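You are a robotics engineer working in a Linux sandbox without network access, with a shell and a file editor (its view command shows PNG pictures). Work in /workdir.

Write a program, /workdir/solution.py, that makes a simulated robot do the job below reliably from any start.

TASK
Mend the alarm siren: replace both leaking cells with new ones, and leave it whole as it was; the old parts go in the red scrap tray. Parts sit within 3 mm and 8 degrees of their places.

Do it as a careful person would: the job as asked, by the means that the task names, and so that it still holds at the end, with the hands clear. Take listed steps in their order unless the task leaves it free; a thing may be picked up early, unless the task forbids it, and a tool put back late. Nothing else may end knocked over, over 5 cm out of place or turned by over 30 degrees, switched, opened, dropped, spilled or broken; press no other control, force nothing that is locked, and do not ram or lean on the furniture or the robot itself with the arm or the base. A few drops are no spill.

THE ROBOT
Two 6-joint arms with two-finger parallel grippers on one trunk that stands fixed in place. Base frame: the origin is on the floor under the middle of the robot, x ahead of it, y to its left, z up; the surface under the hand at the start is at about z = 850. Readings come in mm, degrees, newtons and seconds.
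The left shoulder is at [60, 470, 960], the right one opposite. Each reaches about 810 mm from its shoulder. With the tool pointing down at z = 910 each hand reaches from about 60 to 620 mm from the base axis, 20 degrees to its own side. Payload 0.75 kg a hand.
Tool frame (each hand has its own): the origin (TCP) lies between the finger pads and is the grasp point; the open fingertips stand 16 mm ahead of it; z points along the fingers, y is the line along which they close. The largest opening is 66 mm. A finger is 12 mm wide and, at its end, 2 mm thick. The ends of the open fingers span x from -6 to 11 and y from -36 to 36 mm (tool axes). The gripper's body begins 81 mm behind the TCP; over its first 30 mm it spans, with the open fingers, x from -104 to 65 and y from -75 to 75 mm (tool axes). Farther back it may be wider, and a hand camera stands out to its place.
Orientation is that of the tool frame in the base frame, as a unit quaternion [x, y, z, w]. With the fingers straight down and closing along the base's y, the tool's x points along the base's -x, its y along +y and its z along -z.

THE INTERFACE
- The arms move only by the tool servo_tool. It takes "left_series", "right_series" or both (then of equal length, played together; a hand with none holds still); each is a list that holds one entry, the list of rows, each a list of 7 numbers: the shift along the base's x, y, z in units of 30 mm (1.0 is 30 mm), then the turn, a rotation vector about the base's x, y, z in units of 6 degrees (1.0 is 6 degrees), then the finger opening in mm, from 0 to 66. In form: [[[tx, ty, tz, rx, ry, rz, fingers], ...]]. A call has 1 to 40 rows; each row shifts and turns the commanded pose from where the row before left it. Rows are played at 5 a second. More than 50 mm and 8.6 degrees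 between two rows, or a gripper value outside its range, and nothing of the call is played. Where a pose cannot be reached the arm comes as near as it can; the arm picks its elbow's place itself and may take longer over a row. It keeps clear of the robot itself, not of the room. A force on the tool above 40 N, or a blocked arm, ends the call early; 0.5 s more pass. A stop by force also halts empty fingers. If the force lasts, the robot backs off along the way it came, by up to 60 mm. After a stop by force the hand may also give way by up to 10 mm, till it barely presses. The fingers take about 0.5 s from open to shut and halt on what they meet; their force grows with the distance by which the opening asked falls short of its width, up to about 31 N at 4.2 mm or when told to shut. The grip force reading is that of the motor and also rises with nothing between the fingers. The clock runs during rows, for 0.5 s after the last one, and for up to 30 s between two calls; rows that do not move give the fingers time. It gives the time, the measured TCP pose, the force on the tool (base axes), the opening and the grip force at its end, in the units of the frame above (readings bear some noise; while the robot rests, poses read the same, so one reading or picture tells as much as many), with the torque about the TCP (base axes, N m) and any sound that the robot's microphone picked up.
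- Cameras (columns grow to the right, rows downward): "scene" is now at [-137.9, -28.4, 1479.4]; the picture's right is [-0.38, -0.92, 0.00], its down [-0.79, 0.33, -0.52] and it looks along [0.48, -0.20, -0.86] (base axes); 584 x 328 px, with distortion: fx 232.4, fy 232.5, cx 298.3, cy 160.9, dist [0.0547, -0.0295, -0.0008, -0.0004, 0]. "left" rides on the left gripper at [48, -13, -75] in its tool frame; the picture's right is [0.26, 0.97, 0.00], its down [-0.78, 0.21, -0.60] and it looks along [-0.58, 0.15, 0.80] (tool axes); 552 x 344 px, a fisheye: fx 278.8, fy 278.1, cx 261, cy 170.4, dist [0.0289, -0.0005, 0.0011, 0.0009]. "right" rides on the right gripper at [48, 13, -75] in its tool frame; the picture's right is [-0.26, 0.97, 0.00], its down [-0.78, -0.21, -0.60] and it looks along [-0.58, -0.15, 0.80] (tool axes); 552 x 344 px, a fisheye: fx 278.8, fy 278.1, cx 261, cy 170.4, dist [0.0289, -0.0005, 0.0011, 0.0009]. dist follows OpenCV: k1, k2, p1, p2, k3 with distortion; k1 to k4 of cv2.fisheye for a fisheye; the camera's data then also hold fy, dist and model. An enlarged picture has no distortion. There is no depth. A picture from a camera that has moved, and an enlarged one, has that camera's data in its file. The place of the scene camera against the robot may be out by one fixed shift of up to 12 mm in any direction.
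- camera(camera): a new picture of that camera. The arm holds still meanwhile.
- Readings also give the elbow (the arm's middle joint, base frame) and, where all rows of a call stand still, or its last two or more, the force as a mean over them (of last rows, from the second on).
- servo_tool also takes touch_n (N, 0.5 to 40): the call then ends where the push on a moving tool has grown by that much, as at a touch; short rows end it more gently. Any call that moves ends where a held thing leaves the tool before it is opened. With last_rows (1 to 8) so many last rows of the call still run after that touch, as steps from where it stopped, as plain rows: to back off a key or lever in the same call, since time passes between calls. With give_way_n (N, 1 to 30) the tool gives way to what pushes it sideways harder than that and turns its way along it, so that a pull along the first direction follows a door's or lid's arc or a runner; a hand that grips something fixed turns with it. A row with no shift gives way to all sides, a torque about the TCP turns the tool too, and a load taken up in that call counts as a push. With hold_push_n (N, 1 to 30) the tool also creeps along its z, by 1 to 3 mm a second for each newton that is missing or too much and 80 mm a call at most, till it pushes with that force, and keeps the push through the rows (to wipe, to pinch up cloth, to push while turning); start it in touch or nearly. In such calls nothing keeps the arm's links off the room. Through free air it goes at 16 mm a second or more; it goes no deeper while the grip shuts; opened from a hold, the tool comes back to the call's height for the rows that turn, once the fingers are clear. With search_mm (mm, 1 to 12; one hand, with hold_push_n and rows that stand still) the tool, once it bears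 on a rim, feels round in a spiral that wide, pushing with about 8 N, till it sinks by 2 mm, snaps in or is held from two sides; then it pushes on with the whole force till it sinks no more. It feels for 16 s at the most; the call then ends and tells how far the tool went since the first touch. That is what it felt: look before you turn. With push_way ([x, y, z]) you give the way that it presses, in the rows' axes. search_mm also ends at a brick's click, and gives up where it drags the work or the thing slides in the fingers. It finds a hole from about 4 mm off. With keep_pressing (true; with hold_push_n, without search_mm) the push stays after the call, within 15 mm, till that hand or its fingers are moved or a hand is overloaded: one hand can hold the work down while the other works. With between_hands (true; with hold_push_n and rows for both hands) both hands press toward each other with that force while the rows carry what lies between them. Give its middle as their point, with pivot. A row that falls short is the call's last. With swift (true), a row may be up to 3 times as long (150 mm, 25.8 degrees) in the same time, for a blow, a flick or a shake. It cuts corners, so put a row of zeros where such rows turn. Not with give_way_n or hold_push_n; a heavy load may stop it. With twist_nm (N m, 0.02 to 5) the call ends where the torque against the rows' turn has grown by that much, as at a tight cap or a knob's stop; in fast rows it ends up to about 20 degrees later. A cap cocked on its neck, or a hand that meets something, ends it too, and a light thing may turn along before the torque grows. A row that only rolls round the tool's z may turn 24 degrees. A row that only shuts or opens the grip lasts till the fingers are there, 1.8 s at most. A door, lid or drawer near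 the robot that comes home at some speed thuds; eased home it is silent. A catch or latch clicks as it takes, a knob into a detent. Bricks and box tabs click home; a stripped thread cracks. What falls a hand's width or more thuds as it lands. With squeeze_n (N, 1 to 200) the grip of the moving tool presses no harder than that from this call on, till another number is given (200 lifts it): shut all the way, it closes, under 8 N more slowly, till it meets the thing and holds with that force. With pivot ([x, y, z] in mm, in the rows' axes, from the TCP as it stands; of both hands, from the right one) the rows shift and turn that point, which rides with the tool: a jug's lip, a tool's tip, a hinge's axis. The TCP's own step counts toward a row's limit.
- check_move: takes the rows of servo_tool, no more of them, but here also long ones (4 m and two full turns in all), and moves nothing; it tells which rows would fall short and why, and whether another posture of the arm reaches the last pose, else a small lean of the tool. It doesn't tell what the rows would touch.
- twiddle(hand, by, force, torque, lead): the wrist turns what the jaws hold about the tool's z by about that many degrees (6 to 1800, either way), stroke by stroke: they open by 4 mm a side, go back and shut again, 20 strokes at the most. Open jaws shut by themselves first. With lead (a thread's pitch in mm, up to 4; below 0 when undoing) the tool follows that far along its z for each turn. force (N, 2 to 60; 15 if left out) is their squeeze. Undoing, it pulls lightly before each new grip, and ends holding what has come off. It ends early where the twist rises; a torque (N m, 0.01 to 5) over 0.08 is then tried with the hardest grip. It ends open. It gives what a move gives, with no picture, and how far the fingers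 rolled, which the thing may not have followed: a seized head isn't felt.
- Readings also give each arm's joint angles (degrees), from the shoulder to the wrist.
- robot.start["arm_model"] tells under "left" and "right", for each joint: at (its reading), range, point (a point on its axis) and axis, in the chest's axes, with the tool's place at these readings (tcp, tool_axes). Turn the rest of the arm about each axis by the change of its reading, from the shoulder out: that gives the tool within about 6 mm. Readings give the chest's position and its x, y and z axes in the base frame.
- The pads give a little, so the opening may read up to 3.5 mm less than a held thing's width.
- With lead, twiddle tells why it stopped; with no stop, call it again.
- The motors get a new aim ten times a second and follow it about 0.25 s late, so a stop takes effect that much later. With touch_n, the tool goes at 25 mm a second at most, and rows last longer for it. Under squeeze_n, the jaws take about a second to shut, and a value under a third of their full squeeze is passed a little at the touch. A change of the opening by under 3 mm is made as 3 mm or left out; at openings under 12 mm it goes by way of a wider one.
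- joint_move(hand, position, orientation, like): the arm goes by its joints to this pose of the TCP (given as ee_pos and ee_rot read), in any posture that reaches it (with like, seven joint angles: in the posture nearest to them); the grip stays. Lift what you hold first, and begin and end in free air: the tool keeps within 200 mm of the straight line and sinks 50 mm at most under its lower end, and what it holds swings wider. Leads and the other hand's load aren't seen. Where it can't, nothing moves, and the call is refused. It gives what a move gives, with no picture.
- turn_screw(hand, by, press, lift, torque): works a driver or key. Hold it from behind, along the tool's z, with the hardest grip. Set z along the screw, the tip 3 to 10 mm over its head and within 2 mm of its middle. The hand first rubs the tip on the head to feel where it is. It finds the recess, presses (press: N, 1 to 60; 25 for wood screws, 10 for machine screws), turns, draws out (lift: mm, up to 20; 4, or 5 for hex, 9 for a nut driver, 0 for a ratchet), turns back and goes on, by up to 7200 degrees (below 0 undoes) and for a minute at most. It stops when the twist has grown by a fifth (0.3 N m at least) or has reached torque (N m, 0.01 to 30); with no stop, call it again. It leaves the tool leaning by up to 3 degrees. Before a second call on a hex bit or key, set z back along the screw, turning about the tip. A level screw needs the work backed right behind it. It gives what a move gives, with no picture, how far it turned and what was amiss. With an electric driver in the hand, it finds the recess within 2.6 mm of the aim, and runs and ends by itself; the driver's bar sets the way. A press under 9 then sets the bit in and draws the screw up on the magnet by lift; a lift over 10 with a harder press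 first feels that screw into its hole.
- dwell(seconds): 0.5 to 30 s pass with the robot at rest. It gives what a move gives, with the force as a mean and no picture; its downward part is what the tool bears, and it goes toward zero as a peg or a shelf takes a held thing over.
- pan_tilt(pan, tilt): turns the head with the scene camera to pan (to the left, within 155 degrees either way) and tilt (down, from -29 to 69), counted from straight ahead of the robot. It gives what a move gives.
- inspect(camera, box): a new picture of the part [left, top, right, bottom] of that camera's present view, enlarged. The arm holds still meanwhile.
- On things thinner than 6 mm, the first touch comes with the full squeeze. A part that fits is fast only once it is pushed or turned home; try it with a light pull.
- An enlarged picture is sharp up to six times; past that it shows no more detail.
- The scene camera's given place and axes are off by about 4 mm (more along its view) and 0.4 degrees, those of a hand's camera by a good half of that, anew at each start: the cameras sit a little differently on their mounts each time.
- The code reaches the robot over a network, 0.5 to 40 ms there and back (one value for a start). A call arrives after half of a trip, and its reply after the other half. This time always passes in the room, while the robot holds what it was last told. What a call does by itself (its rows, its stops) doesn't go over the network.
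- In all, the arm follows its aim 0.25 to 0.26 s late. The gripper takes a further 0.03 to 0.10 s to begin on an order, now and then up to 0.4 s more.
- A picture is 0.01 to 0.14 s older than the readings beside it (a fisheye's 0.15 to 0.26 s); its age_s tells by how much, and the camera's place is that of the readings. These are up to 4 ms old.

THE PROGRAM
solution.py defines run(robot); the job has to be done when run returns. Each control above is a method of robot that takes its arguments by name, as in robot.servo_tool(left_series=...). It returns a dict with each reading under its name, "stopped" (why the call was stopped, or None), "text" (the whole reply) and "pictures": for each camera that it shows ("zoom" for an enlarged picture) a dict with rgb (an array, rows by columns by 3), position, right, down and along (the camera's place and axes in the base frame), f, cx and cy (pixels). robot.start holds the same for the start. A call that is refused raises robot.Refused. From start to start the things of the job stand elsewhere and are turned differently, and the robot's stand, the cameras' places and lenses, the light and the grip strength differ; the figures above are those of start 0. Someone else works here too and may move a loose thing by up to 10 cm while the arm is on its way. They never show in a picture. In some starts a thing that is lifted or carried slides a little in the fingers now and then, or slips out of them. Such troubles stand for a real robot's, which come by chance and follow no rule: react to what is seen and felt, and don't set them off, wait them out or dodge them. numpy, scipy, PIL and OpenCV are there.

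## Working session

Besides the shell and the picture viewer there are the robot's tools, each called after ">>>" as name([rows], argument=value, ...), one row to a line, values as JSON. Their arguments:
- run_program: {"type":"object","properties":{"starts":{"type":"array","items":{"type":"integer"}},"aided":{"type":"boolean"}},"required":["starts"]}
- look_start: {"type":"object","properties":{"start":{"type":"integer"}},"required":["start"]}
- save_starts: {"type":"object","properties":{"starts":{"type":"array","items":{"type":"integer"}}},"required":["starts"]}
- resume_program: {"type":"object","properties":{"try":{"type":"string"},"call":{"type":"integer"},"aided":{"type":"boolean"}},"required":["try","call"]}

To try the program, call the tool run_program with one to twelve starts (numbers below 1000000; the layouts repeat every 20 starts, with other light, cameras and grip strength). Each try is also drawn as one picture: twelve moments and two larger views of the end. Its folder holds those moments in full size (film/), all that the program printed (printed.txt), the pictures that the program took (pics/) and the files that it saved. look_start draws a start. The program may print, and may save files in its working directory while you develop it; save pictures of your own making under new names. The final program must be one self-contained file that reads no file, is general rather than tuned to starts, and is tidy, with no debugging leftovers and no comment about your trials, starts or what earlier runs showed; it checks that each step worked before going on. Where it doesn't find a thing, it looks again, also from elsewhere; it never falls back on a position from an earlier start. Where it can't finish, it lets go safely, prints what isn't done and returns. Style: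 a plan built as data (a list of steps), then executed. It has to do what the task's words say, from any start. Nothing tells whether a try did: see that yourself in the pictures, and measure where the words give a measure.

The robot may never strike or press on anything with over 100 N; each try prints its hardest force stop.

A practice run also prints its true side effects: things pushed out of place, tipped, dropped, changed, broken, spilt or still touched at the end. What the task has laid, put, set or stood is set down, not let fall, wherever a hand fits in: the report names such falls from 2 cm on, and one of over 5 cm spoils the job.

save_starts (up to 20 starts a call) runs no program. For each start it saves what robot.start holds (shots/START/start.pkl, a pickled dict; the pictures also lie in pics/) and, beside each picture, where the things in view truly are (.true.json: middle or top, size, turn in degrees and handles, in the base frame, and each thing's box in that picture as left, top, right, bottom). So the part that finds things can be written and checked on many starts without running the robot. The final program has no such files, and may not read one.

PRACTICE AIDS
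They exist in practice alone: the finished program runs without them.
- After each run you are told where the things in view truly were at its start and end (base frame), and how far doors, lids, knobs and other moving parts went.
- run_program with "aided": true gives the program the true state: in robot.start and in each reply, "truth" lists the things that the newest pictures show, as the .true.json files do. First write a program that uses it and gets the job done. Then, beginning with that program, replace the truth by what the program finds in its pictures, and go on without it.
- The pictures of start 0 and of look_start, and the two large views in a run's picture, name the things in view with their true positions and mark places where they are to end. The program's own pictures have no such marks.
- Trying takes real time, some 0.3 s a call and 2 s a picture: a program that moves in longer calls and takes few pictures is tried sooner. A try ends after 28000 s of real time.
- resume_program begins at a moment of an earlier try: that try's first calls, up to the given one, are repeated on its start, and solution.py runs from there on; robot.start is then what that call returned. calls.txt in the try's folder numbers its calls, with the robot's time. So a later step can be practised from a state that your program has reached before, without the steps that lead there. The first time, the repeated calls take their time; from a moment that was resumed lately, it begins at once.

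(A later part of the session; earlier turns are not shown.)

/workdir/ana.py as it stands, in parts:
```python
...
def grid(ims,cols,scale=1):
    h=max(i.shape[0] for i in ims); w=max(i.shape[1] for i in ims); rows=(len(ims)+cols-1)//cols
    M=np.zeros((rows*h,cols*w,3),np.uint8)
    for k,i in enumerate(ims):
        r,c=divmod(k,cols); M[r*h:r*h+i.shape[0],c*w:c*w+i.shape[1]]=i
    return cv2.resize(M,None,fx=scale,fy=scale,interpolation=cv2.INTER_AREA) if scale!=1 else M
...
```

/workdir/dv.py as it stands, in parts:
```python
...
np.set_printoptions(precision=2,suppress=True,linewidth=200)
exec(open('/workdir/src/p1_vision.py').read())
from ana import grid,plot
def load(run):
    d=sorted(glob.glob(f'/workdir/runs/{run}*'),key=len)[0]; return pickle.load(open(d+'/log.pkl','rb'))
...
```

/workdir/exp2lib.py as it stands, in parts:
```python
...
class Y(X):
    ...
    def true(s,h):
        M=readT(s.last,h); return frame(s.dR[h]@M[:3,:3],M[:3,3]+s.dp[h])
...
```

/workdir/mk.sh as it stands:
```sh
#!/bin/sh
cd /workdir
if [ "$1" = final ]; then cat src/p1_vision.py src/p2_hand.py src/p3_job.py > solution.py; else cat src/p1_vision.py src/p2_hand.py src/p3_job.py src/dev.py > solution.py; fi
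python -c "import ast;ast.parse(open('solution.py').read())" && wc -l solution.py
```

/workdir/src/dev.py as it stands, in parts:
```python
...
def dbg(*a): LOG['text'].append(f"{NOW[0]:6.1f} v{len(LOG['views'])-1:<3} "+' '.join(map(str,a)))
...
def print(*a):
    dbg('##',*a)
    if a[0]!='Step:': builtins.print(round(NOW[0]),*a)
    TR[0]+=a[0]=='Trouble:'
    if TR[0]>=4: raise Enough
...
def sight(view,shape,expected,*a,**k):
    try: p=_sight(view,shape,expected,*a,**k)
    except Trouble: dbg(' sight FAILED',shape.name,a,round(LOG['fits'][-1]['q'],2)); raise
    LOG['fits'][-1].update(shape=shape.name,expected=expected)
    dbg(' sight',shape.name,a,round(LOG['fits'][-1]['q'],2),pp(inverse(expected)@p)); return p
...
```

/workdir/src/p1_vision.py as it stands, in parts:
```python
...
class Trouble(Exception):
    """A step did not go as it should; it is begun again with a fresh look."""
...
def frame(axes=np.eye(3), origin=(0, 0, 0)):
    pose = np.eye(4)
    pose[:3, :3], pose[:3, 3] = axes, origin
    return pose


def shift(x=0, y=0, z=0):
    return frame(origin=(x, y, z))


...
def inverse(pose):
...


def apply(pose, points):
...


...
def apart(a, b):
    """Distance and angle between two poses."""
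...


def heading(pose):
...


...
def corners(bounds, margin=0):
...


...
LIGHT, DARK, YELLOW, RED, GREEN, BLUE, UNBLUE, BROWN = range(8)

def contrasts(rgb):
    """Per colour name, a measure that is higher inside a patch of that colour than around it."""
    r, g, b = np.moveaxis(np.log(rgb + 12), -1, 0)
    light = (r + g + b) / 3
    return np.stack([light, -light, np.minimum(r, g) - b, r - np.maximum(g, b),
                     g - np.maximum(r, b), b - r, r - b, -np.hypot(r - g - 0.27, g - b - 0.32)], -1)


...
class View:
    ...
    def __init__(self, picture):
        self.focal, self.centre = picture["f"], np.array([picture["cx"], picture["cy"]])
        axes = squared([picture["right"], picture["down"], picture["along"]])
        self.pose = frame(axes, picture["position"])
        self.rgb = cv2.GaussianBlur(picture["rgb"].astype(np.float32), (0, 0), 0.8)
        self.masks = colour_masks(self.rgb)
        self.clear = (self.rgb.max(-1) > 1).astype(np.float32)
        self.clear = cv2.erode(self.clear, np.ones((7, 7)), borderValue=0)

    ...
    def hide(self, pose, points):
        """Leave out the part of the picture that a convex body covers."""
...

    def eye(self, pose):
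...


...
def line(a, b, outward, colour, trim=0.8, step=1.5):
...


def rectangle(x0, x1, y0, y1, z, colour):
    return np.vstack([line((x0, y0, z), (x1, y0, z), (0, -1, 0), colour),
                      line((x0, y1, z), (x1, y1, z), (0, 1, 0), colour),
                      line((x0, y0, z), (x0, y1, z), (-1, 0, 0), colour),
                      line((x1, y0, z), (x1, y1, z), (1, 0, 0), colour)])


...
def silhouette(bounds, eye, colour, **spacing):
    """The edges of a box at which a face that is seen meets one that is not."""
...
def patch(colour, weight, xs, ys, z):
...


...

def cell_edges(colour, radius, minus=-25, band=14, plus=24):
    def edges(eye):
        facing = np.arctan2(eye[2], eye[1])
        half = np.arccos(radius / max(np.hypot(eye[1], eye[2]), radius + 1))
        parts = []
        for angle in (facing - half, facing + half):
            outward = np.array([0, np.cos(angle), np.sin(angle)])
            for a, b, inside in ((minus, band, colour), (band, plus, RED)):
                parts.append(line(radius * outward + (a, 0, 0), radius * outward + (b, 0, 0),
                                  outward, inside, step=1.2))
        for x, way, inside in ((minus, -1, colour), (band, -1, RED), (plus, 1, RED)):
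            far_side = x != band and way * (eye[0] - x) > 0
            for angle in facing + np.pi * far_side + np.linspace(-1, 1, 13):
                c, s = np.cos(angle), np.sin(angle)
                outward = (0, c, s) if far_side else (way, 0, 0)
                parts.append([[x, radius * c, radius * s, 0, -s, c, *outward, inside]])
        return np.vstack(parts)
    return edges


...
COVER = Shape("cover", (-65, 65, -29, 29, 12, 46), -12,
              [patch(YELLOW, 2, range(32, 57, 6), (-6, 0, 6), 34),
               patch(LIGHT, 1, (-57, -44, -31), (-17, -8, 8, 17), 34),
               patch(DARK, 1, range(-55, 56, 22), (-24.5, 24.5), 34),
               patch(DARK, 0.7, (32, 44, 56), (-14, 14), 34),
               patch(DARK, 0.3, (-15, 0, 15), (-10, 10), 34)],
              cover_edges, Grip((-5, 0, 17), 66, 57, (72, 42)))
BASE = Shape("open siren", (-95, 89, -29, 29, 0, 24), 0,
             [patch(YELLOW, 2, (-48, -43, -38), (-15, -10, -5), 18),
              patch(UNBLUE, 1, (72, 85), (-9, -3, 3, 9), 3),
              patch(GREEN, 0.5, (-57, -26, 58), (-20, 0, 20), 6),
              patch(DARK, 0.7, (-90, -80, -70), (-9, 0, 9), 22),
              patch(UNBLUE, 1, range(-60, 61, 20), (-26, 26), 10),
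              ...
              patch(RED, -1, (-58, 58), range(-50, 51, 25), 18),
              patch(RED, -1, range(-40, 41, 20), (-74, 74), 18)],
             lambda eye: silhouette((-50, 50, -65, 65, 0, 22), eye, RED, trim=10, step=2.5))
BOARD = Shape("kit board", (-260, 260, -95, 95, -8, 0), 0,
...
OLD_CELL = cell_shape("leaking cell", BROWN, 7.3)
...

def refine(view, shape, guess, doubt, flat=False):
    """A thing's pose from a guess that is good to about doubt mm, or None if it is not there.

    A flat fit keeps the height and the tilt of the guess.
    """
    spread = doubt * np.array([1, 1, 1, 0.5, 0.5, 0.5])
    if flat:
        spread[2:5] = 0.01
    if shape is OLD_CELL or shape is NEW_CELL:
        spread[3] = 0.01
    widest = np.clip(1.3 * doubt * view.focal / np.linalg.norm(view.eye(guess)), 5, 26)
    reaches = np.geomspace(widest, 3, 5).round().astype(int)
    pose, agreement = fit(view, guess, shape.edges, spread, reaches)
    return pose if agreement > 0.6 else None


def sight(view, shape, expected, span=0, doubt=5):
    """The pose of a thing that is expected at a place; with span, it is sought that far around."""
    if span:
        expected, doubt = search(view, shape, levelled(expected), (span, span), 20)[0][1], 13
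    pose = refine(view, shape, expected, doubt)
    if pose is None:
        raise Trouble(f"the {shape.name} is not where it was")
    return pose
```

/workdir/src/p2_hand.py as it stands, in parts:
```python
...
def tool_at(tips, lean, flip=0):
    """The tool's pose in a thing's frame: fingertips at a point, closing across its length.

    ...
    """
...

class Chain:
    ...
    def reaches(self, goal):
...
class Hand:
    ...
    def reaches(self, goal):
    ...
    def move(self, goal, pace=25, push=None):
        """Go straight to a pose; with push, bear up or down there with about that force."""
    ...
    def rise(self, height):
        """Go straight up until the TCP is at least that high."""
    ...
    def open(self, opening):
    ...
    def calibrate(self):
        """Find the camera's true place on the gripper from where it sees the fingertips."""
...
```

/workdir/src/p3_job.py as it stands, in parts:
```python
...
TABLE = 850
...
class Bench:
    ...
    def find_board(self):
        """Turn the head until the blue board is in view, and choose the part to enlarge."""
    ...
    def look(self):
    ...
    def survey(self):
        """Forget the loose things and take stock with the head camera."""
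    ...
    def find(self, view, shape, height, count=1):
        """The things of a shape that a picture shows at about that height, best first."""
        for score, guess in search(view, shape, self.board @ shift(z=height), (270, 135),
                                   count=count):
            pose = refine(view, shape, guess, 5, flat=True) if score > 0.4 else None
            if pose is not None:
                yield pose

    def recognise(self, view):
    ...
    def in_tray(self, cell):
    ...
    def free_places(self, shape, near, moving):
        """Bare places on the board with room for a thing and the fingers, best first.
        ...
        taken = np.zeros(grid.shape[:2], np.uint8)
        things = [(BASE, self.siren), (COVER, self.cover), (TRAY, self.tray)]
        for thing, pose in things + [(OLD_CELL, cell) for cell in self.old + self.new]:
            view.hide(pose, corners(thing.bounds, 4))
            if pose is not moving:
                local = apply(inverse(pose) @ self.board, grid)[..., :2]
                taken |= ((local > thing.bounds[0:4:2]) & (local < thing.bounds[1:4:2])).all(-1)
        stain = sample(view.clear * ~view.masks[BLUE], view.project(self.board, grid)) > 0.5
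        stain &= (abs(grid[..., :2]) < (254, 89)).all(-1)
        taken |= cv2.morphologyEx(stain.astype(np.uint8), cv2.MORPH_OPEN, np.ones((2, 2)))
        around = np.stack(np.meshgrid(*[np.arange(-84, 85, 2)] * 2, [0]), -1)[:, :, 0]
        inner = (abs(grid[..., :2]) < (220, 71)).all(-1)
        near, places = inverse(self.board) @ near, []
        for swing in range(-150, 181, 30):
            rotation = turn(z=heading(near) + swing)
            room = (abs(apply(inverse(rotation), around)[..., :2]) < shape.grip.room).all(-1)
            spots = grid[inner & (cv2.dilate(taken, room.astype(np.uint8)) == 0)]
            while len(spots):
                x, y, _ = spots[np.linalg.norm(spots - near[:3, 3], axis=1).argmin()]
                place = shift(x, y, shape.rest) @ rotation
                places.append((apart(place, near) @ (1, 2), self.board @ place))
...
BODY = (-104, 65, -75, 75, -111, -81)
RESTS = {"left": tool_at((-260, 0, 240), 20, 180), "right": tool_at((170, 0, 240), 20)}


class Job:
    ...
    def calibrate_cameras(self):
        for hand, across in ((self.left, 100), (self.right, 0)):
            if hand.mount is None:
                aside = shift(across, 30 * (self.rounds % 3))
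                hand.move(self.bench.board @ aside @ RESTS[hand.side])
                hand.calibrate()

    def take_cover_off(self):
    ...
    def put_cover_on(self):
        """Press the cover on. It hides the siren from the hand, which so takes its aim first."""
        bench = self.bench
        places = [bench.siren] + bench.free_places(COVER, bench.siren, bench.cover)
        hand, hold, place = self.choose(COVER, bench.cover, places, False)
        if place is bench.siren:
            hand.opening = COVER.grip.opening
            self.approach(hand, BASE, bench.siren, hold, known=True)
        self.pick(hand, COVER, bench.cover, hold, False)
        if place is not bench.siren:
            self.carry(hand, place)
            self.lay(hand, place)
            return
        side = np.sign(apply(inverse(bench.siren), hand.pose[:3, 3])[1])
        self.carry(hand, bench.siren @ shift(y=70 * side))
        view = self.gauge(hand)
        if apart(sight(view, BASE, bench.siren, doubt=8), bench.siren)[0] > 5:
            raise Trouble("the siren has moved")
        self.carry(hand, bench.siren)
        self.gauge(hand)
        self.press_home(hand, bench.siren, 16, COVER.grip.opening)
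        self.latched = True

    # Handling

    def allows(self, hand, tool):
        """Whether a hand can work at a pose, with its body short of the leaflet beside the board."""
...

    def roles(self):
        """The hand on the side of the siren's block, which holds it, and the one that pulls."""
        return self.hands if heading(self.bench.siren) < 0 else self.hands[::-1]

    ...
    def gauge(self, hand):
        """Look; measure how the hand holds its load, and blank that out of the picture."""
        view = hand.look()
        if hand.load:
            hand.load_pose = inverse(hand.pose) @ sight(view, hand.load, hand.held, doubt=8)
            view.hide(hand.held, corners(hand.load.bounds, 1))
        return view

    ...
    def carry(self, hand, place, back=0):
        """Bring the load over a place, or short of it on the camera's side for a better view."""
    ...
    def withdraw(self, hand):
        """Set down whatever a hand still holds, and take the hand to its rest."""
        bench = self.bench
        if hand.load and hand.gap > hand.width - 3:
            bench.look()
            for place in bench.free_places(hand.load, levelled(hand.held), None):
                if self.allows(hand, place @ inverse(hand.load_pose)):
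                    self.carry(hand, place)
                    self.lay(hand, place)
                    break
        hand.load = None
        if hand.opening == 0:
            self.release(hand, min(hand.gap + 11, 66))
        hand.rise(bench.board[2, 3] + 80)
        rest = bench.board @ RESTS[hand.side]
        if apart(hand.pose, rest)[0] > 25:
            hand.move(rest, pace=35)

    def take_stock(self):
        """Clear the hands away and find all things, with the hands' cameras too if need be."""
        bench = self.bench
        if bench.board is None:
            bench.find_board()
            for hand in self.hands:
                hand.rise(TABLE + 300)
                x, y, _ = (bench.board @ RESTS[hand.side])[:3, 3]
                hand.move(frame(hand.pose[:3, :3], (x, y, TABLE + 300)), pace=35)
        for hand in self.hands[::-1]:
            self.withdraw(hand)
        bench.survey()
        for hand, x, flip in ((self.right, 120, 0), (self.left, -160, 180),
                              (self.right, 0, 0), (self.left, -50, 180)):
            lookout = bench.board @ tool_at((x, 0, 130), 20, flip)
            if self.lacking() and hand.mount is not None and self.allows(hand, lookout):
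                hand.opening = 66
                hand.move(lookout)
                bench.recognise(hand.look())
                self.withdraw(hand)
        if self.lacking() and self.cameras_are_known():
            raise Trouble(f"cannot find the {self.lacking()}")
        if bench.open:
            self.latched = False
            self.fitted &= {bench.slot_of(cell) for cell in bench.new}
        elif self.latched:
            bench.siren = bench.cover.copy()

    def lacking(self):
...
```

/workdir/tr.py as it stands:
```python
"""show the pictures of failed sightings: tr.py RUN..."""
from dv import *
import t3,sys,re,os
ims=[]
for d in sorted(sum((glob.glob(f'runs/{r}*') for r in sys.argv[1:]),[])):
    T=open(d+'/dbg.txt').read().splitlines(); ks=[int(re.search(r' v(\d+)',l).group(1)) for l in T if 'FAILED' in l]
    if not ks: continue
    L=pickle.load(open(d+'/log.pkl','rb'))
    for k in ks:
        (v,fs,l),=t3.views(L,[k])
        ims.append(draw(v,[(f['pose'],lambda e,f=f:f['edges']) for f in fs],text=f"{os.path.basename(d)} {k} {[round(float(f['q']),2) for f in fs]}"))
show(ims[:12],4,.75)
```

```bash
cd /workdir && cat > u8.py <<'E'
from dv import *
for n in range(20):
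    st=pickle.load(open(f'shots/{n}/start.pkl','rb'))
    T=[]
    for fn in glob.glob(f'shots/{n}/**/*.true.json',recursive=True):
        t=json.load(open(fn)); T+=t if isinstance(t,list) else t.get('things')
    T={t['name']:t for t in T}; P=lambda t:t.get('centre') or t.get('top') or t.get('middle')
    c=np.array(P(T['narrow blue kit board']))
    f=lambda p:[round(-(p[1]-c[1])),round(p[0]-c[0]),round(p[2]-858)]
    tall=[(t['name'][:10],f(P(t))[:2],round(t['foot_top_z'][1]-858)) for t in T.values() if 'foot_top_z' in t and t['foot_top_z'][1]>900 and abs(f(P(t))[1])<330 and 'siren' not in t['name']]
    print(n,c[:2],'L',f(st['left_ee_pos']),'R',f(st['right_ee_pos']),tall)
E
python u8.py | cut -c1-300
```

```text
0 [325. -40.] L [-134, -51, 209] R [207, 13, 250] []
1 [375.  10.] L [-86, -102, 209] R [94, -99, 208] []
2 [325. -40.] L [-98, -41, 208] R [139, -19, 264] []
3 [325. -90.] L [-111, -37, 207] R [210, 55, 210] []
4 [375. -90.] L [-116, -87, 208] R [133, -100, 298] []
5 [325. -90.] L [-144, -41, 208] R [126, -43, 294] []
6 [325. -40.] L [-141, -53, 209] R [185, 28, 210] []
7 [325. -40.] L [-115, -46, 209] R [159, -32, 248] []
8 [325. -90.] L [-148, -42, 208] R [316, 96, 210] []
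9 [ 425. -140.] L [-153, -136, 207] R [166, -84, 211] []
10 [325. -40.] L [-111, -44, 229] R [116, -8, 209] []
11 [325. -40.] L [-132, -51, 209] R [142, -22, 210] []
12 [325. -90.] L [-138, -39, 230] R [147, 19, 210] []
13 [325.  60.] L [-123, -22, 210] R [140, -47, 209] []
14 [325.  60.] L [-116, -18, 209] R [98, -39, 208] []
15 [325. -40.] L [-132, -50, 209] R [130, -15, 209] []
16 [325. -40.] L [-138, -52, 209] R [125, -12, 209] []
17 [325.  60.] L [-106, -12, 210] R [124, -44, 208] []
18 [375. -90.] L [-106, -86, 207] R [144, -28, 210] []
19 [325. -40.] L [-118, -46, 250] R [141, -21, 210] []
```

```bash
cd /workdir && python tr.py 015_start3 015_start13 && grep -E "sight" runs/015_start13/dbg.txt | cut -c1-120 | sed -n 28,60p
```

```text
 326.5 v49   sight open siren (30,) 0.89 [-0.5, -0.8, -0.8, -0.4, -0.4, -0.1]
 328.9 v50   sight new cell () 0.84 [-0.2, 0.0, -0.2, 0.0, 0.5, 0.1]
 328.9 v50   sight open siren (0,) 0.96 [-0.1, -0.8, -0.2, -0.2, -0.0, 0.2]
 357.5 v54   sight new cell (26,) 0.92 [-3.9, 3.5, 2.1, 0.0, -0.2, 2.6]
 360.0 v55   sight new cell (0,) 0.96 [0.4, -2.0, -0.1, 0.0, -0.4, -0.4]
 368.6 v56   sight new cell () 0.95 [0.7, -0.7, 0.4, 0.0, -0.4, -0.4]
 372.5 v57   sight new cell () 0.67 [-0.2, -0.4, 0.7, 0.0, 1.8, 1.2]
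 372.5 v57   sight open siren (30,) 0.94 [-2.4, 1.4, 1.6, 1.0, -0.6, 0.4]
 373.8 v58   sight FAILED new cell () 0.56
 392.6 v61   sight new cell (26,) 1.0 [-1.9, 4.5, -5.6, 0.0, 1.2, -0.3]
 395.4 v62   sight new cell (0,) 1.0 [1.4, -2.1, 0.1, -0.0, 0.7, -0.4]
 404.2 v63   sight new cell () 0.99 [1.0, -0.0, 0.7, 0.0, -0.5, -0.1]
 405.6 v64   sight new cell () 0.67 [-0.1, -0.1, 0.7, -0.0, 0.9, -0.1]
 405.6 v64   sight open siren (30,) 0.96 [0.2, -0.2, -0.3, -0.2, -0.0, 0.0]
 412.5 v65   sight FAILED new cell () 0.56
 439.6 v70   sight new cell (26,) 1.0 [-1.1, 5.5, -4.6, 0.0, 1.0, -1.3]
 443.5 v71   sight new cell (0,) 1.0 [1.1, -1.9, -0.0, -0.0, 0.2, -0.3]
 452.4 v72   sight new cell () 1.0 [0.5, 0.4, 0.3, 0.0, -0.2, -0.1]
 454.0 v73   sight new cell () 0.7 [-0.0, 0.1, 0.7, 0.0, -0.2, -0.2]
 454.0 v73   sight open siren (30,) 0.98 [-0.2, 0.2, -0.0, 0.1, -0.0, -0.1]
 456.3 v74   sight new cell () 0.63 [0.2, 0.0, -1.0, 0.0, -1.3, -0.4]
 456.3 v74   sight open siren (0,) 0.93 [0.2, 0.1, -0.2, -0.1, -0.1, 0.1]
 484.4 v78   sight open siren (45,) 0.99 [-0.2, 1.8, 1.1, 0.5, 0.1, -0.7]
 489.2 v79   sight open siren (0,) 0.93 [0.1, -0.8, -0.3, 0.1, 0.1, 0.4]
 494.2 v80   sight cover (26,) 1.0 [5.5, -0.6, 0.3, -1.0, -0.4, 0.4]
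 495.6 v81   sight cover (0,) 1.0 [-0.1, 1.2, 0.1, -0.1, -0.2, 0.1]
 505.6 v82   sight cover () 1.0 [-0.3, 0.1, -0.0, 0.0, 0.1, 0.1]
 512.6 v83   sight cover () 1.0 [-1.2, -0.1, -2.2, -0.1, 3.2, -0.3]
 512.6 v83   sight FAILED open siren () 0.46
 532.1 v88   sight open siren (45,) 0.94 [-1.0, 0.8, -0.1, 0.3, -0.1, 0.1]
 534.7 v89   sight open siren (0,) 0.91 [1.1, -0.8, -0.4, -0.4, 0.0, -0.1]
 540.1 v90   sight cover (26,) 1.0 [-1.1, 1.5, 1.9, 0.2, 1.3, -0.0]
 542.7 v91   sight cover (0,) 1.0 [0.8, -1.0, -0.3, -0.2, -0.2, -0.3]
```

View /tmp/m.png

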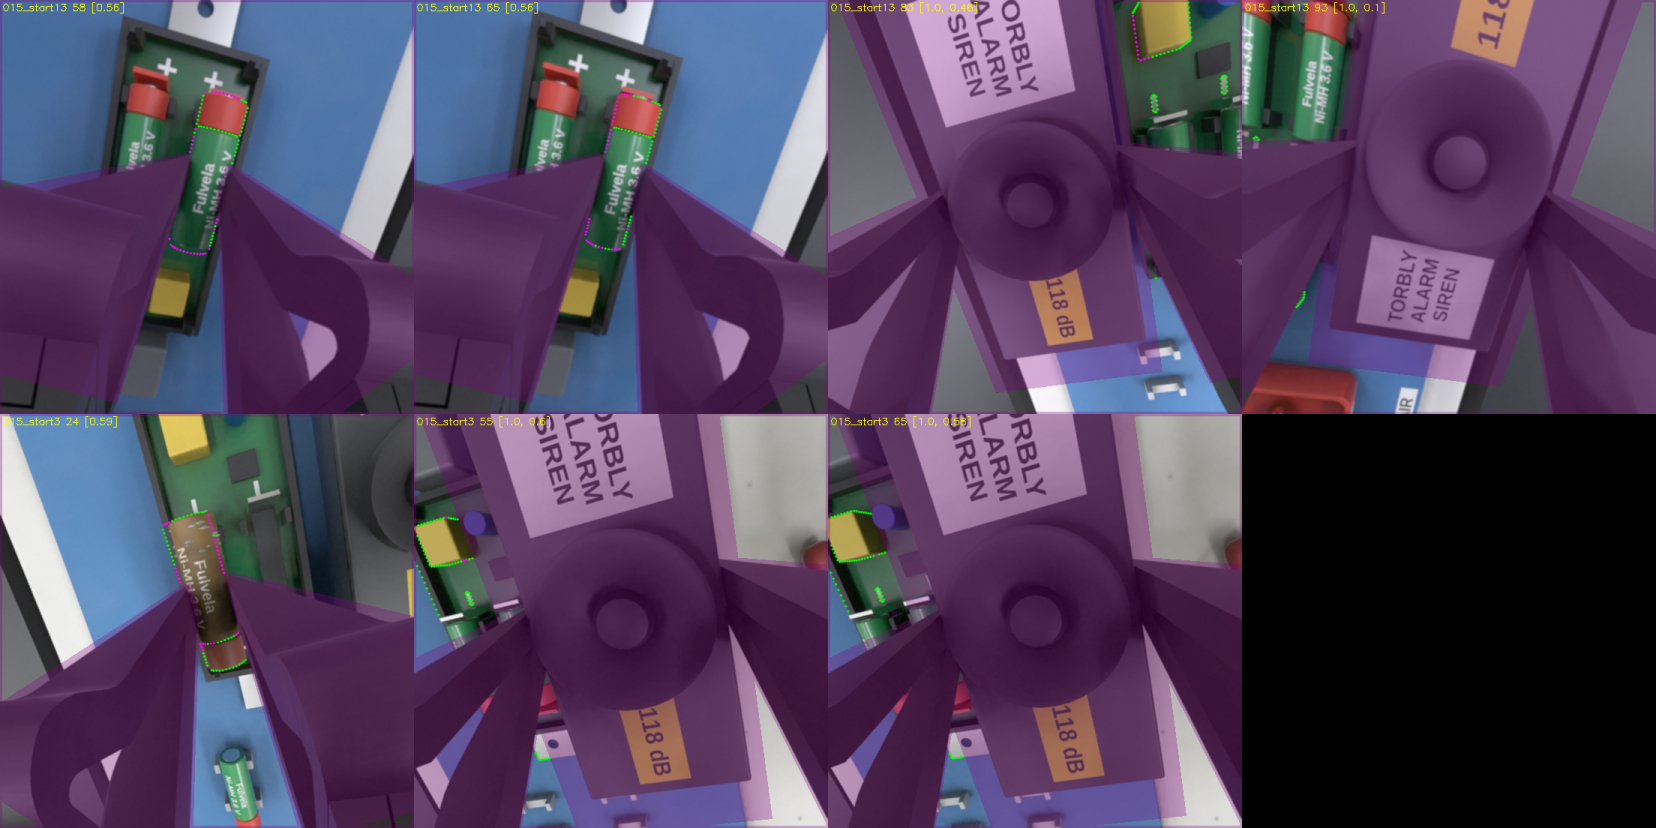

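```bash
cd /workdir && cp -r src src_v1 && python - <<'E'
def sub(f,a,b):
    s=open(f).read(); assert s.count(a)==1,(f,a,s.count(a)); open(f,'w').write(s.replace(a,b))
V='src/p1_vision.py'; J='src/p3_job.py'
sub(V,'''def contrasts(rgb):''','''def balanced(rgb):
    """A picture without its colour cast, which the blue of the board gives away."""
    casts = -np.diff(np.log(rgb + 12)) - (-0.40, -0.35)
    board = (abs(casts) < 0.12).all(-1)
    warm, lime = np.median(casts[board], 0) if board.mean() > 0.02 else (0, 0)
    return rgb * np.exp([-warm, 0, lime], dtype=np.float32)


def contrasts(rgb):''')
sub(V,'''self.rgb = cv2.GaussianBlur(picture["rgb"].astype(np.float32), (0, 0), 0.8)''','''self.rgb = balanced(cv2.GaussianBlur(picture["rgb"].astype(np.float32), (0, 0), 0.8))''')
sub(V,'''def rectangle(x0, x1, y0, y1, z, colour):
    return np.vstack([line((x0, y0, z), (x1, y0, z), (0, -1, 0), colour),
                      line((x0, y1, z), (x1, y1, z), (0, 1, 0), colour),
                      line((x0, y0, z), (x0, y1, z), (-1, 0, 0), colour),
                      line((x1, y0, z), (x1, y1, z), (1, 0, 0), colour)])''','''def rectangle(x0, x1, y0, y1, z, colour, **spacing):
    return np.vstack([line((x0, y0, z), (x1, y0, z), (0, -1, 0), colour, **spacing),
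                      line((x0, y1, z), (x1, y1, z), (0, 1, 0), colour, **spacing),
                      line((x0, y0, z), (x0, y1, z), (-1, 0, 0), colour, **spacing),
                      line((x1, y0, z), (x1, y1, z), (1, 0, 0), colour, **spacing)])''')
sub(V,'''def cell_edges(colour''','''def tray_edges(eye):
    """The tray's rim, but for a side whose sloping wall shows below it."""
    rim = rectangle(-50, 50, -65, 65, 22, RED, trim=10, step=2.5)
    return rim[((eye - rim[:, :3]) * rim[:, 6:9]).sum(1) < 0.4 * eye[2]]


def cell_edges(colour''')
sub(V,'''              patch(RED, -1, range(-40, 41, 20), (-74, 74), 18)],
             lambda eye: silhouette((-50, 50, -65, 65, 0, 22), eye, RED, trim=10, step=2.5))''','''              patch(RED, -1, range(-40, 41, 20), (-74, 74), 18)], tray_edges)''')
sub(V,'''def refine(view, shape, guess, doubt, flat=False):''','''def refine(view, shape, guess, doubt, flat=False, least=0.6):''')
sub(V,'''    return pose if agreement > 0.6 else None''','''    return pose if agreement > least else None''')
sub(V,'''def sight(view, shape, expected, span=0, doubt=5):''','''def sight(view, shape, expected, span=0, doubt=5, **options):''')
sub(V,'''    pose = refine(view, shape, expected, doubt)
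''','''    pose = refine(view, shape, expected, doubt, **options)
''')

sub(J,'''            pose = refine(view, shape, guess, 5, flat=True) if score > 0.4 else None
            if pose is not None:
                yield pose
''','''            in_tray = shape is OLD_CELL and self.tray is not None and self.in_tray(guess)
            if in_tray and score > 0.6:
                yield guess
            elif not in_tray and score > 0.4:
                pose = refine(view, shape, guess, 5, flat=True)
                if pose is not None:
                    yield pose
''')
sub(J,'''< (254, 89)).all(-1)''','''< (250, 84)).all(-1)''')
sub(J,'''        inner = (abs(grid[..., :2]) < (220, 71)).all(-1)
''','''        inner = (abs(grid[..., :2] - (0, 4)) < (220, 75)).all(-1)
''')
sub(V,'''66, 57, (72, 42)))''','''66, 57, (72, 46)))''')
sub(J,'''RESTS = {"left": tool_at((-260, 0, 240), 20, 180), "right": tool_at((170, 0, 240), 20)}
''','''RESTS = {"left": (-320, 200), "right": (170, 240)}      # along the board and above it
LOOKOUTS = {"left": (-160, -50), "right": (130, 0)}
''')
sub(J,'''        for hand, across in ((self.left, 100), (self.right, 0)):
            if hand.mount is None:
                aside = shift(across, 30 * (self.rounds % 3))
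                hand.move(self.bench.board @ aside @ RESTS[hand.side])
                hand.calibrate()
''','''        for hand in self.hands:
            if hand.mount is None:
                hand.move(self.aloft(hand, LOOKOUTS[hand.side][0], 160, 30 * (self.rounds % 3)))
                hand.calibrate()
''')
sub(J,'''        side = np.sign(apply(inverse(bench.siren), hand.pose[:3, 3])[1])
        self.carry(hand, bench.siren @ shift(y=70 * side))
        view = self.gauge(hand)
        if apart(sight(view, BASE, bench.siren, doubt=8), bench.siren)[0] > 5:
            raise Trouble("the siren has moved")
        self.carry(hand, bench.siren)
        self.gauge(hand)
''','''        self.carry(hand, bench.siren)
        self.gauge(hand)
        view = bench.look()
        view.hide(hand.held, corners(COVER.bounds, 3))
        if apart(sight(view, BASE, bench.siren, flat=True, least=0.45), bench.siren)[0] > 2.5:
            raise Trouble("the siren has moved")
''')
sub(J,'''    def roles(self):''','''    def aloft(self, hand, x, z, y=0):
        """A pose in the air over the board, nearer to the robot if the arm needs that."""
        for nearer in range(0, 201, 40):
            pose = self.bench.board @ tool_at((x, y - nearer, z), 20, 180 * (hand is self.left))
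            if hand.reaches(pose):
                return pose
        raise Trouble(f"the {hand.side} arm cannot reach the board")

    def roles(self):''')
sub(J,'''            hand.load_pose = inverse(hand.pose) @ sight(view, hand.load, hand.held, doubt=8)
''','''            held = sight(view, hand.load, hand.held, doubt=8, least=0.4)
            hand.load_pose = inverse(hand.pose) @ held
''')
sub(J,'''        rest = bench.board @ RESTS[hand.side]
        if apart(hand.pose, rest)[0] > 25:
''','''        rest = self.aloft(hand, *RESTS[hand.side])
        beyond = (hand.pose - rest)[:3, 3] @ bench.board[:3, 0]
        if hand is self.right and beyond > 60:
            hand.move(shift(*-beyond * bench.board[:3, 0]) @ hand.pose)
        if apart(hand.pose, rest)[0] > 25:
''')
sub(J,'''            bench.find_board()
            for hand in self.hands:
                hand.rise(TABLE + 300)
                x, y, _ = (bench.board @ RESTS[hand.side])[:3, 3]
                hand.move(frame(hand.pose[:3, :3], (x, y, TABLE + 300)), pace=35)
''','''            bench.find_board()
''')
sub(J,'''        for hand, x, flip in ((self.right, 120, 0), (self.left, -160, 180),
                              (self.right, 0, 0), (self.left, -50, 180)):
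            lookout = bench.board @ tool_at((x, 0, 130), 20, flip)
            if self.lacking() and hand.mount is not None and self.allows(hand, lookout):
                hand.opening = 66
                hand.move(lookout)
''','''        for second, hand in itertools.product((0, 1), self.hands):
            if self.lacking() and hand.mount is not None:
                hand.opening = 66
                hand.move(self.aloft(hand, LOOKOUTS[hand.side][second], 130))
''')
sub('src/dev.py','''    except Trouble: dbg(' sight FAILED',shape.name,a,''','''    except Trouble: dbg(' sight FAILED',shape.name,a,''')
E
./mk.sh && cat > u9.py <<'E'
from dv import *
import sys
exec(open('/workdir/src/p2_hand.py').read()); exec(open('/workdir/src/p3_job.py').read())
class Rb:
    def __init__(s,start): s.start=start
    def inspect(s,**k): return dict(pictures=dict(zoom=s.pic))
    def pan_tilt(s,**k): pass
    def camera(s,**k): return s.start
for run in sys.argv[1:]:
    L=load(run); print('==',run); n0=int(run.split('start')[1])%20
    rb=Rb(pickle.load(open(f'shots/{n0}/start.pkl','rb'))); j=Job(rb); b=j.bench
    hv=[n for n,l in enumerate(L['views']) if 'side' not in l and n>0]
    b.board=[f['pose'] for f in L['fits'] if f['n']==hv[0]][0]
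    r=lambda p:None if p is None else [round(x) for x in (*(inverse(b.board)@p)[:2,3],heading(inverse(b.board)@p))]
    for n in hv:
        rb.pic=L['views'][n]['pic']; b.survey()
        if not b.open and b.cover is not None: b.siren=b.cover.copy()
        print(n,b.open,'siren',r(b.siren),'cover',r(b.cover),'tray',r(b.tray),'old',[r(c) for c in b.old],'new',[r(c) for c in b.new])
        if n==hv[0]: print('   park',[r(p) for p in b.free_places(COVER,b.siren,b.cover)[:3]],'rests',[r(j.aloft(h,*RESTS[h.side])) for h in j.hands],[r(j.aloft(h,x,z,y)) for h in j.hands for x,z,y in((LOOKOUTS[h.side][0],160,60),(LOOKOUTS[h.side][1],130,0))])
E
python u9.py 015_start1 015_start3 015_start13 015_start9
```

```text
1193 solution.py
== 015_start1
1 False siren [-10, -7, 0] cover [-10, -7, 0] tray [-195, 11, -180] old [] new [[126, 25, -2], [126, -32, -1]]
   park [[-10, 70, 0], [-52, 70, 0], [30, 72, 0]] rests [[-325, 0, 0], [175, 0, 180]] [[-165, 60, 0], [-55, 0, 0], [135, 60, 180], [5, 0, 180]]
8 False siren [-10, -7, 0] cover [-10, -7, 0] tray [-195, 11, -180] old [] new [[126, 25, -2], [126, -32, -1]]
14 True siren [-10, -7, 0] cover [194, -12, 90] tray [-195, 11, -180] old [[8, 7, 0], [8, -21, 0]] new [[126, 25, -2], [126, -32, -1]]
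20 True siren [-10, -6, 0] cover [193, -12, 90] tray [-195, 11, -180] old [[8, -20, 0], [11, -73, 0]] new [[126, 25, -2], [126, -32, -1]]
25 True siren [-10, -6, 0] cover [193, -12, 90] tray [-195, 12, -180] old [[8, -20, 0], [-206, -14, -175]] new [[126, 25, -2], [126, -32, -2]]
33 True siren [-10, -6, 0] cover [193, -12, 90] tray [-195, 12, -180] old [[-206, -14, -175], [12, -71, -2]] new [[126, 25, -2], [126, -32, -2]]
40 True siren [-10, -6, 0] cover [194, -12, 90] tray [-195, 12, 0] old [[-206, -14, -175], [-206, 36, -175]] new [[126, 25, -2], [126, -32, -1]]
48 True siren [-10, -4, 0] cover [194, -12, 90] tray [-195, 12, 0] old [[-206, -14, -175], [-196, 38, 5]] new [[8, 10, 0], [126, -32, -2]]
58 True siren [-11, -4, -1] cover [193, -12, 90] tray None old [[-207, 38, -176]] new [[8, 9, -1], [7, -19, -1]]
67 False siren [-11, -4, -1] cover None tray [-195, 11, -1] old [[-206, -14, -175], [-206, 36, -175]] new [[7, 15, -2]]
68 True siren [-11, -4, -1] cover [-9, 68, 0] tray [-194, 11, -2] old [[-206, -14, -175], [-206, 36, -175]] new [[8, 9, -1], [7, -19, -1]]
77 False siren [-11, -4, -1] cover None tray [-195, 11, 0] old [[-206, -14, -175], [-206, 36, -175]] new [[7, 15, -2]]
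78 True siren [-11, -4, -1] cover [-10, 67, -1] tray [-194, 11, -2] old [[-206, -14, -175], [-206, 36, -175]] new [[8, 9, -1], [7, -19, -1]]
87 False siren [-11, -4, -1] cover None tray [-194, 11, -2] old [[-206, -14, -175], [-206, 36, -175]] new [[7, 15, -3]]
88 True siren [-11, -4, -1] cover [-9, 68, -1] tray [-194, 11, -2] old [[-206, -14, -175], [-206, 36, -175]] new [[8, 9, -1], [7, -19, -1]]
== 015_start3
1 False siren [-8, -7, 0] cover [-8, -7, 0] tray [-195, 12, -180] old [] new [[127, -32, -3], [127, 24, -3]]
   park [[-8, 70, 0], [-50, 70, 0], [110, 78, 0]] rests [[-325, 0, 0], [175, 0, -180]] [[-165, 60, 0], [-55, 0, 0], [135, 60, -180], [5, 0, -180]]
6 False siren [-8, -7, 0] cover [-8, -7, 0] tray [-195, 12, -180] old [] new [[127, -32, -2], [127, 24, -3]]
12 True siren [-8, -8, 0] cover [-8, 65, 1] tray [-195, 13, -180] old [[10, 7, 0], [10, -21, 0]] new [[127, -32, -3], [127, 24, -3]]
19 True siren [-8, -7, 1] cover [-8, 65, 1] tray [-195, 13, 0] old [[10, -21, 1], [-204, -14, -175]] new [[127, -32, -3], [127, 24, -3]]
25 True siren [-8, -7, 1] cover [-8, 66, 1] tray [-195, 13, 0] old [[-204, -14, -175]] new [[127, -33, -3], [127, 25, -4]]
26 True siren [-8, -7, 0] cover [-8, 65, 1] tray [-195, 13, 0] old [[-204, -14, -175], [12, -63, 0]] new [[127, -33, -3], [127, 24, -4]]
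31 True siren [-8, -7, 0] cover [-8, 65, 1] tray [-195, 13, 0] old [[-192, -14, -5], [-206, 38, -175]] new [[127, -33, -3], [127, 24, -4]]
39 True siren [-8, -7, 0] cover [-8, 65, 1] tray [-195, 13, 0] old [[-204, -14, -175], [-206, 38, -175]] new [[10, 8, 0], [127, -33, -4]]
47 True siren [-8, -7, -1] cover [-8, 65, 1] tray [-195, 13, 0] old [[-204, -14, -180], [-194, 38, -5]] new [[10, 7, -1], [10, -21, -1]]
56 False siren [-8, -7, -1] cover None tray [-195, 13, 180] old [[-194, 38, -5], [-204, -14, -180]] new [[11, 13, -2]]
57 True siren [-8, -7, -1] cover [199, 61, 90] tray [-195, 13, 0] old [[-194, 38, -5], [-204, -14, -175]] new [[10, 7, -1], [10, -21, -1]]
== 015_start13
1 False siren [-10, -7, 0] cover [-10, -7, 0] tray [-196, 12, -180] old [] new [[126, -32, -1], [126, 25, -2]]
   park [[-10, 70, 0], [-52, 70, 0], [30, 78, 0]] rests [[-325, 0, 0], [175, 0, -180]] [[-165, 60, 0], [-55, 0, 0], [135, 60, -180], [5, 0, -180]]
7 False siren [-10, -7, 0] cover [-10, -7, 0] tray [-195, 12, -180] old [] new [[126, -32, -1], [126, 25, -1]]
15 True siren [-10, -7, 0] cover [196, -11, 89] tray [-196, 12, -179] old [[8, 6, 0], [8, -22, 0]] new [[126, -32, -2], [126, 25, -2]]
23 True siren [-10, -5, 0] cover [196, -11, 89] tray [-196, 12, -180] old [[8, -19, 0], [70, -73, -3]] new [[126, -32, -2], [126, 24, -2]]
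30 True siren [-10, -5, 0] cover [196, -11, 89] tray [-196, 11, -180] old [[9, -19, 0], [-196, -12, 5]] new [[126, -32, -2], [126, 25, -2]]
36 True siren [-8, -3, 0] cover [196, -12, 89] tray [-196, 11, -180] old [[-196, -12, 5], [71, -74, -1]] new [[126, -32, -2], [126, 25, -2]]
43 True siren [-8, -3, 0] cover [196, -12, 89] tray [-196, 12, 0] old [[-196, -12, 5], [-206, 36, -175]] new [[126, -32, -1], [126, 25, -2]]
51 True siren [-7, -2, -1] cover [196, -12, 89] tray [-196, 12, 0] old [[-196, -12, 5], [-206, 36, -175]] new [[11, 12, -1], [126, -32, -2]]
59 True siren [-7, -2, -1] cover [196, -12, 89] tray None old [] new []
60 True siren [-7, -2, -1] cover [196, -12, 89] tray [-195, 12, 0] old [[-196, -12, 5], [-206, 36, -175]] new [[11, 12, -1], [8, -57, 0]]
66 False siren [193, -20, 89] cover [193, -20, 89] tray None old [[-207, 38, -177]] new []
67 True siren [-8, -2, -1] cover [196, -12, 89] tray [-195, 12, 0] old [[-206, 36, -175], [-196, -12, 5]] new [[11, 12, -1], [67, -57, 1]]
75 True siren [-7, -3, -1] cover [196, -12, 89] tray [-196, 12, 0] old [[-206, 36, -175], [-196, -12, 5]] new [[11, 11, -1], [10, -17, -1]]
84 False siren [-7, -2, -1] cover None tray [-195, 12, 180] old [[-206, -14, -175], [-206, 36, -175]] new []
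85 True siren [-7, -3, -1] cover [-7, -72, -2] tray [-196, 12, 0] old [[-206, 36, -175], [-196, -12, 5]] new [[11, 11, -1], [11, -17, -1]]
== 015_start9
1 False siren [-9, -7, 0] cover [-9, -7, 0] tray [-196, 11, -180] old [] new [[126, 25, -2], [126, -32, -3]]
   park [[-10, 70, 0], [-52, 70, 0], [30, 78, 0]] rests [[-325, 0, 0], [175, 0, -180]] [[-165, -20, 0], [-55, -120, 0], [135, 60, -180], [5, 0, -180]]
2 False siren [-9, -7, 0] cover [-9, -7, 0] tray [-196, 11, -180] old [] new [[126, 25, -2], [126, -32, -3]]
3 False siren [-9, -7, 0] cover [-9, -7, 0] tray [-196, 11, 0] old [] new [[126, 25, -2], [126, -32, -3]]
```

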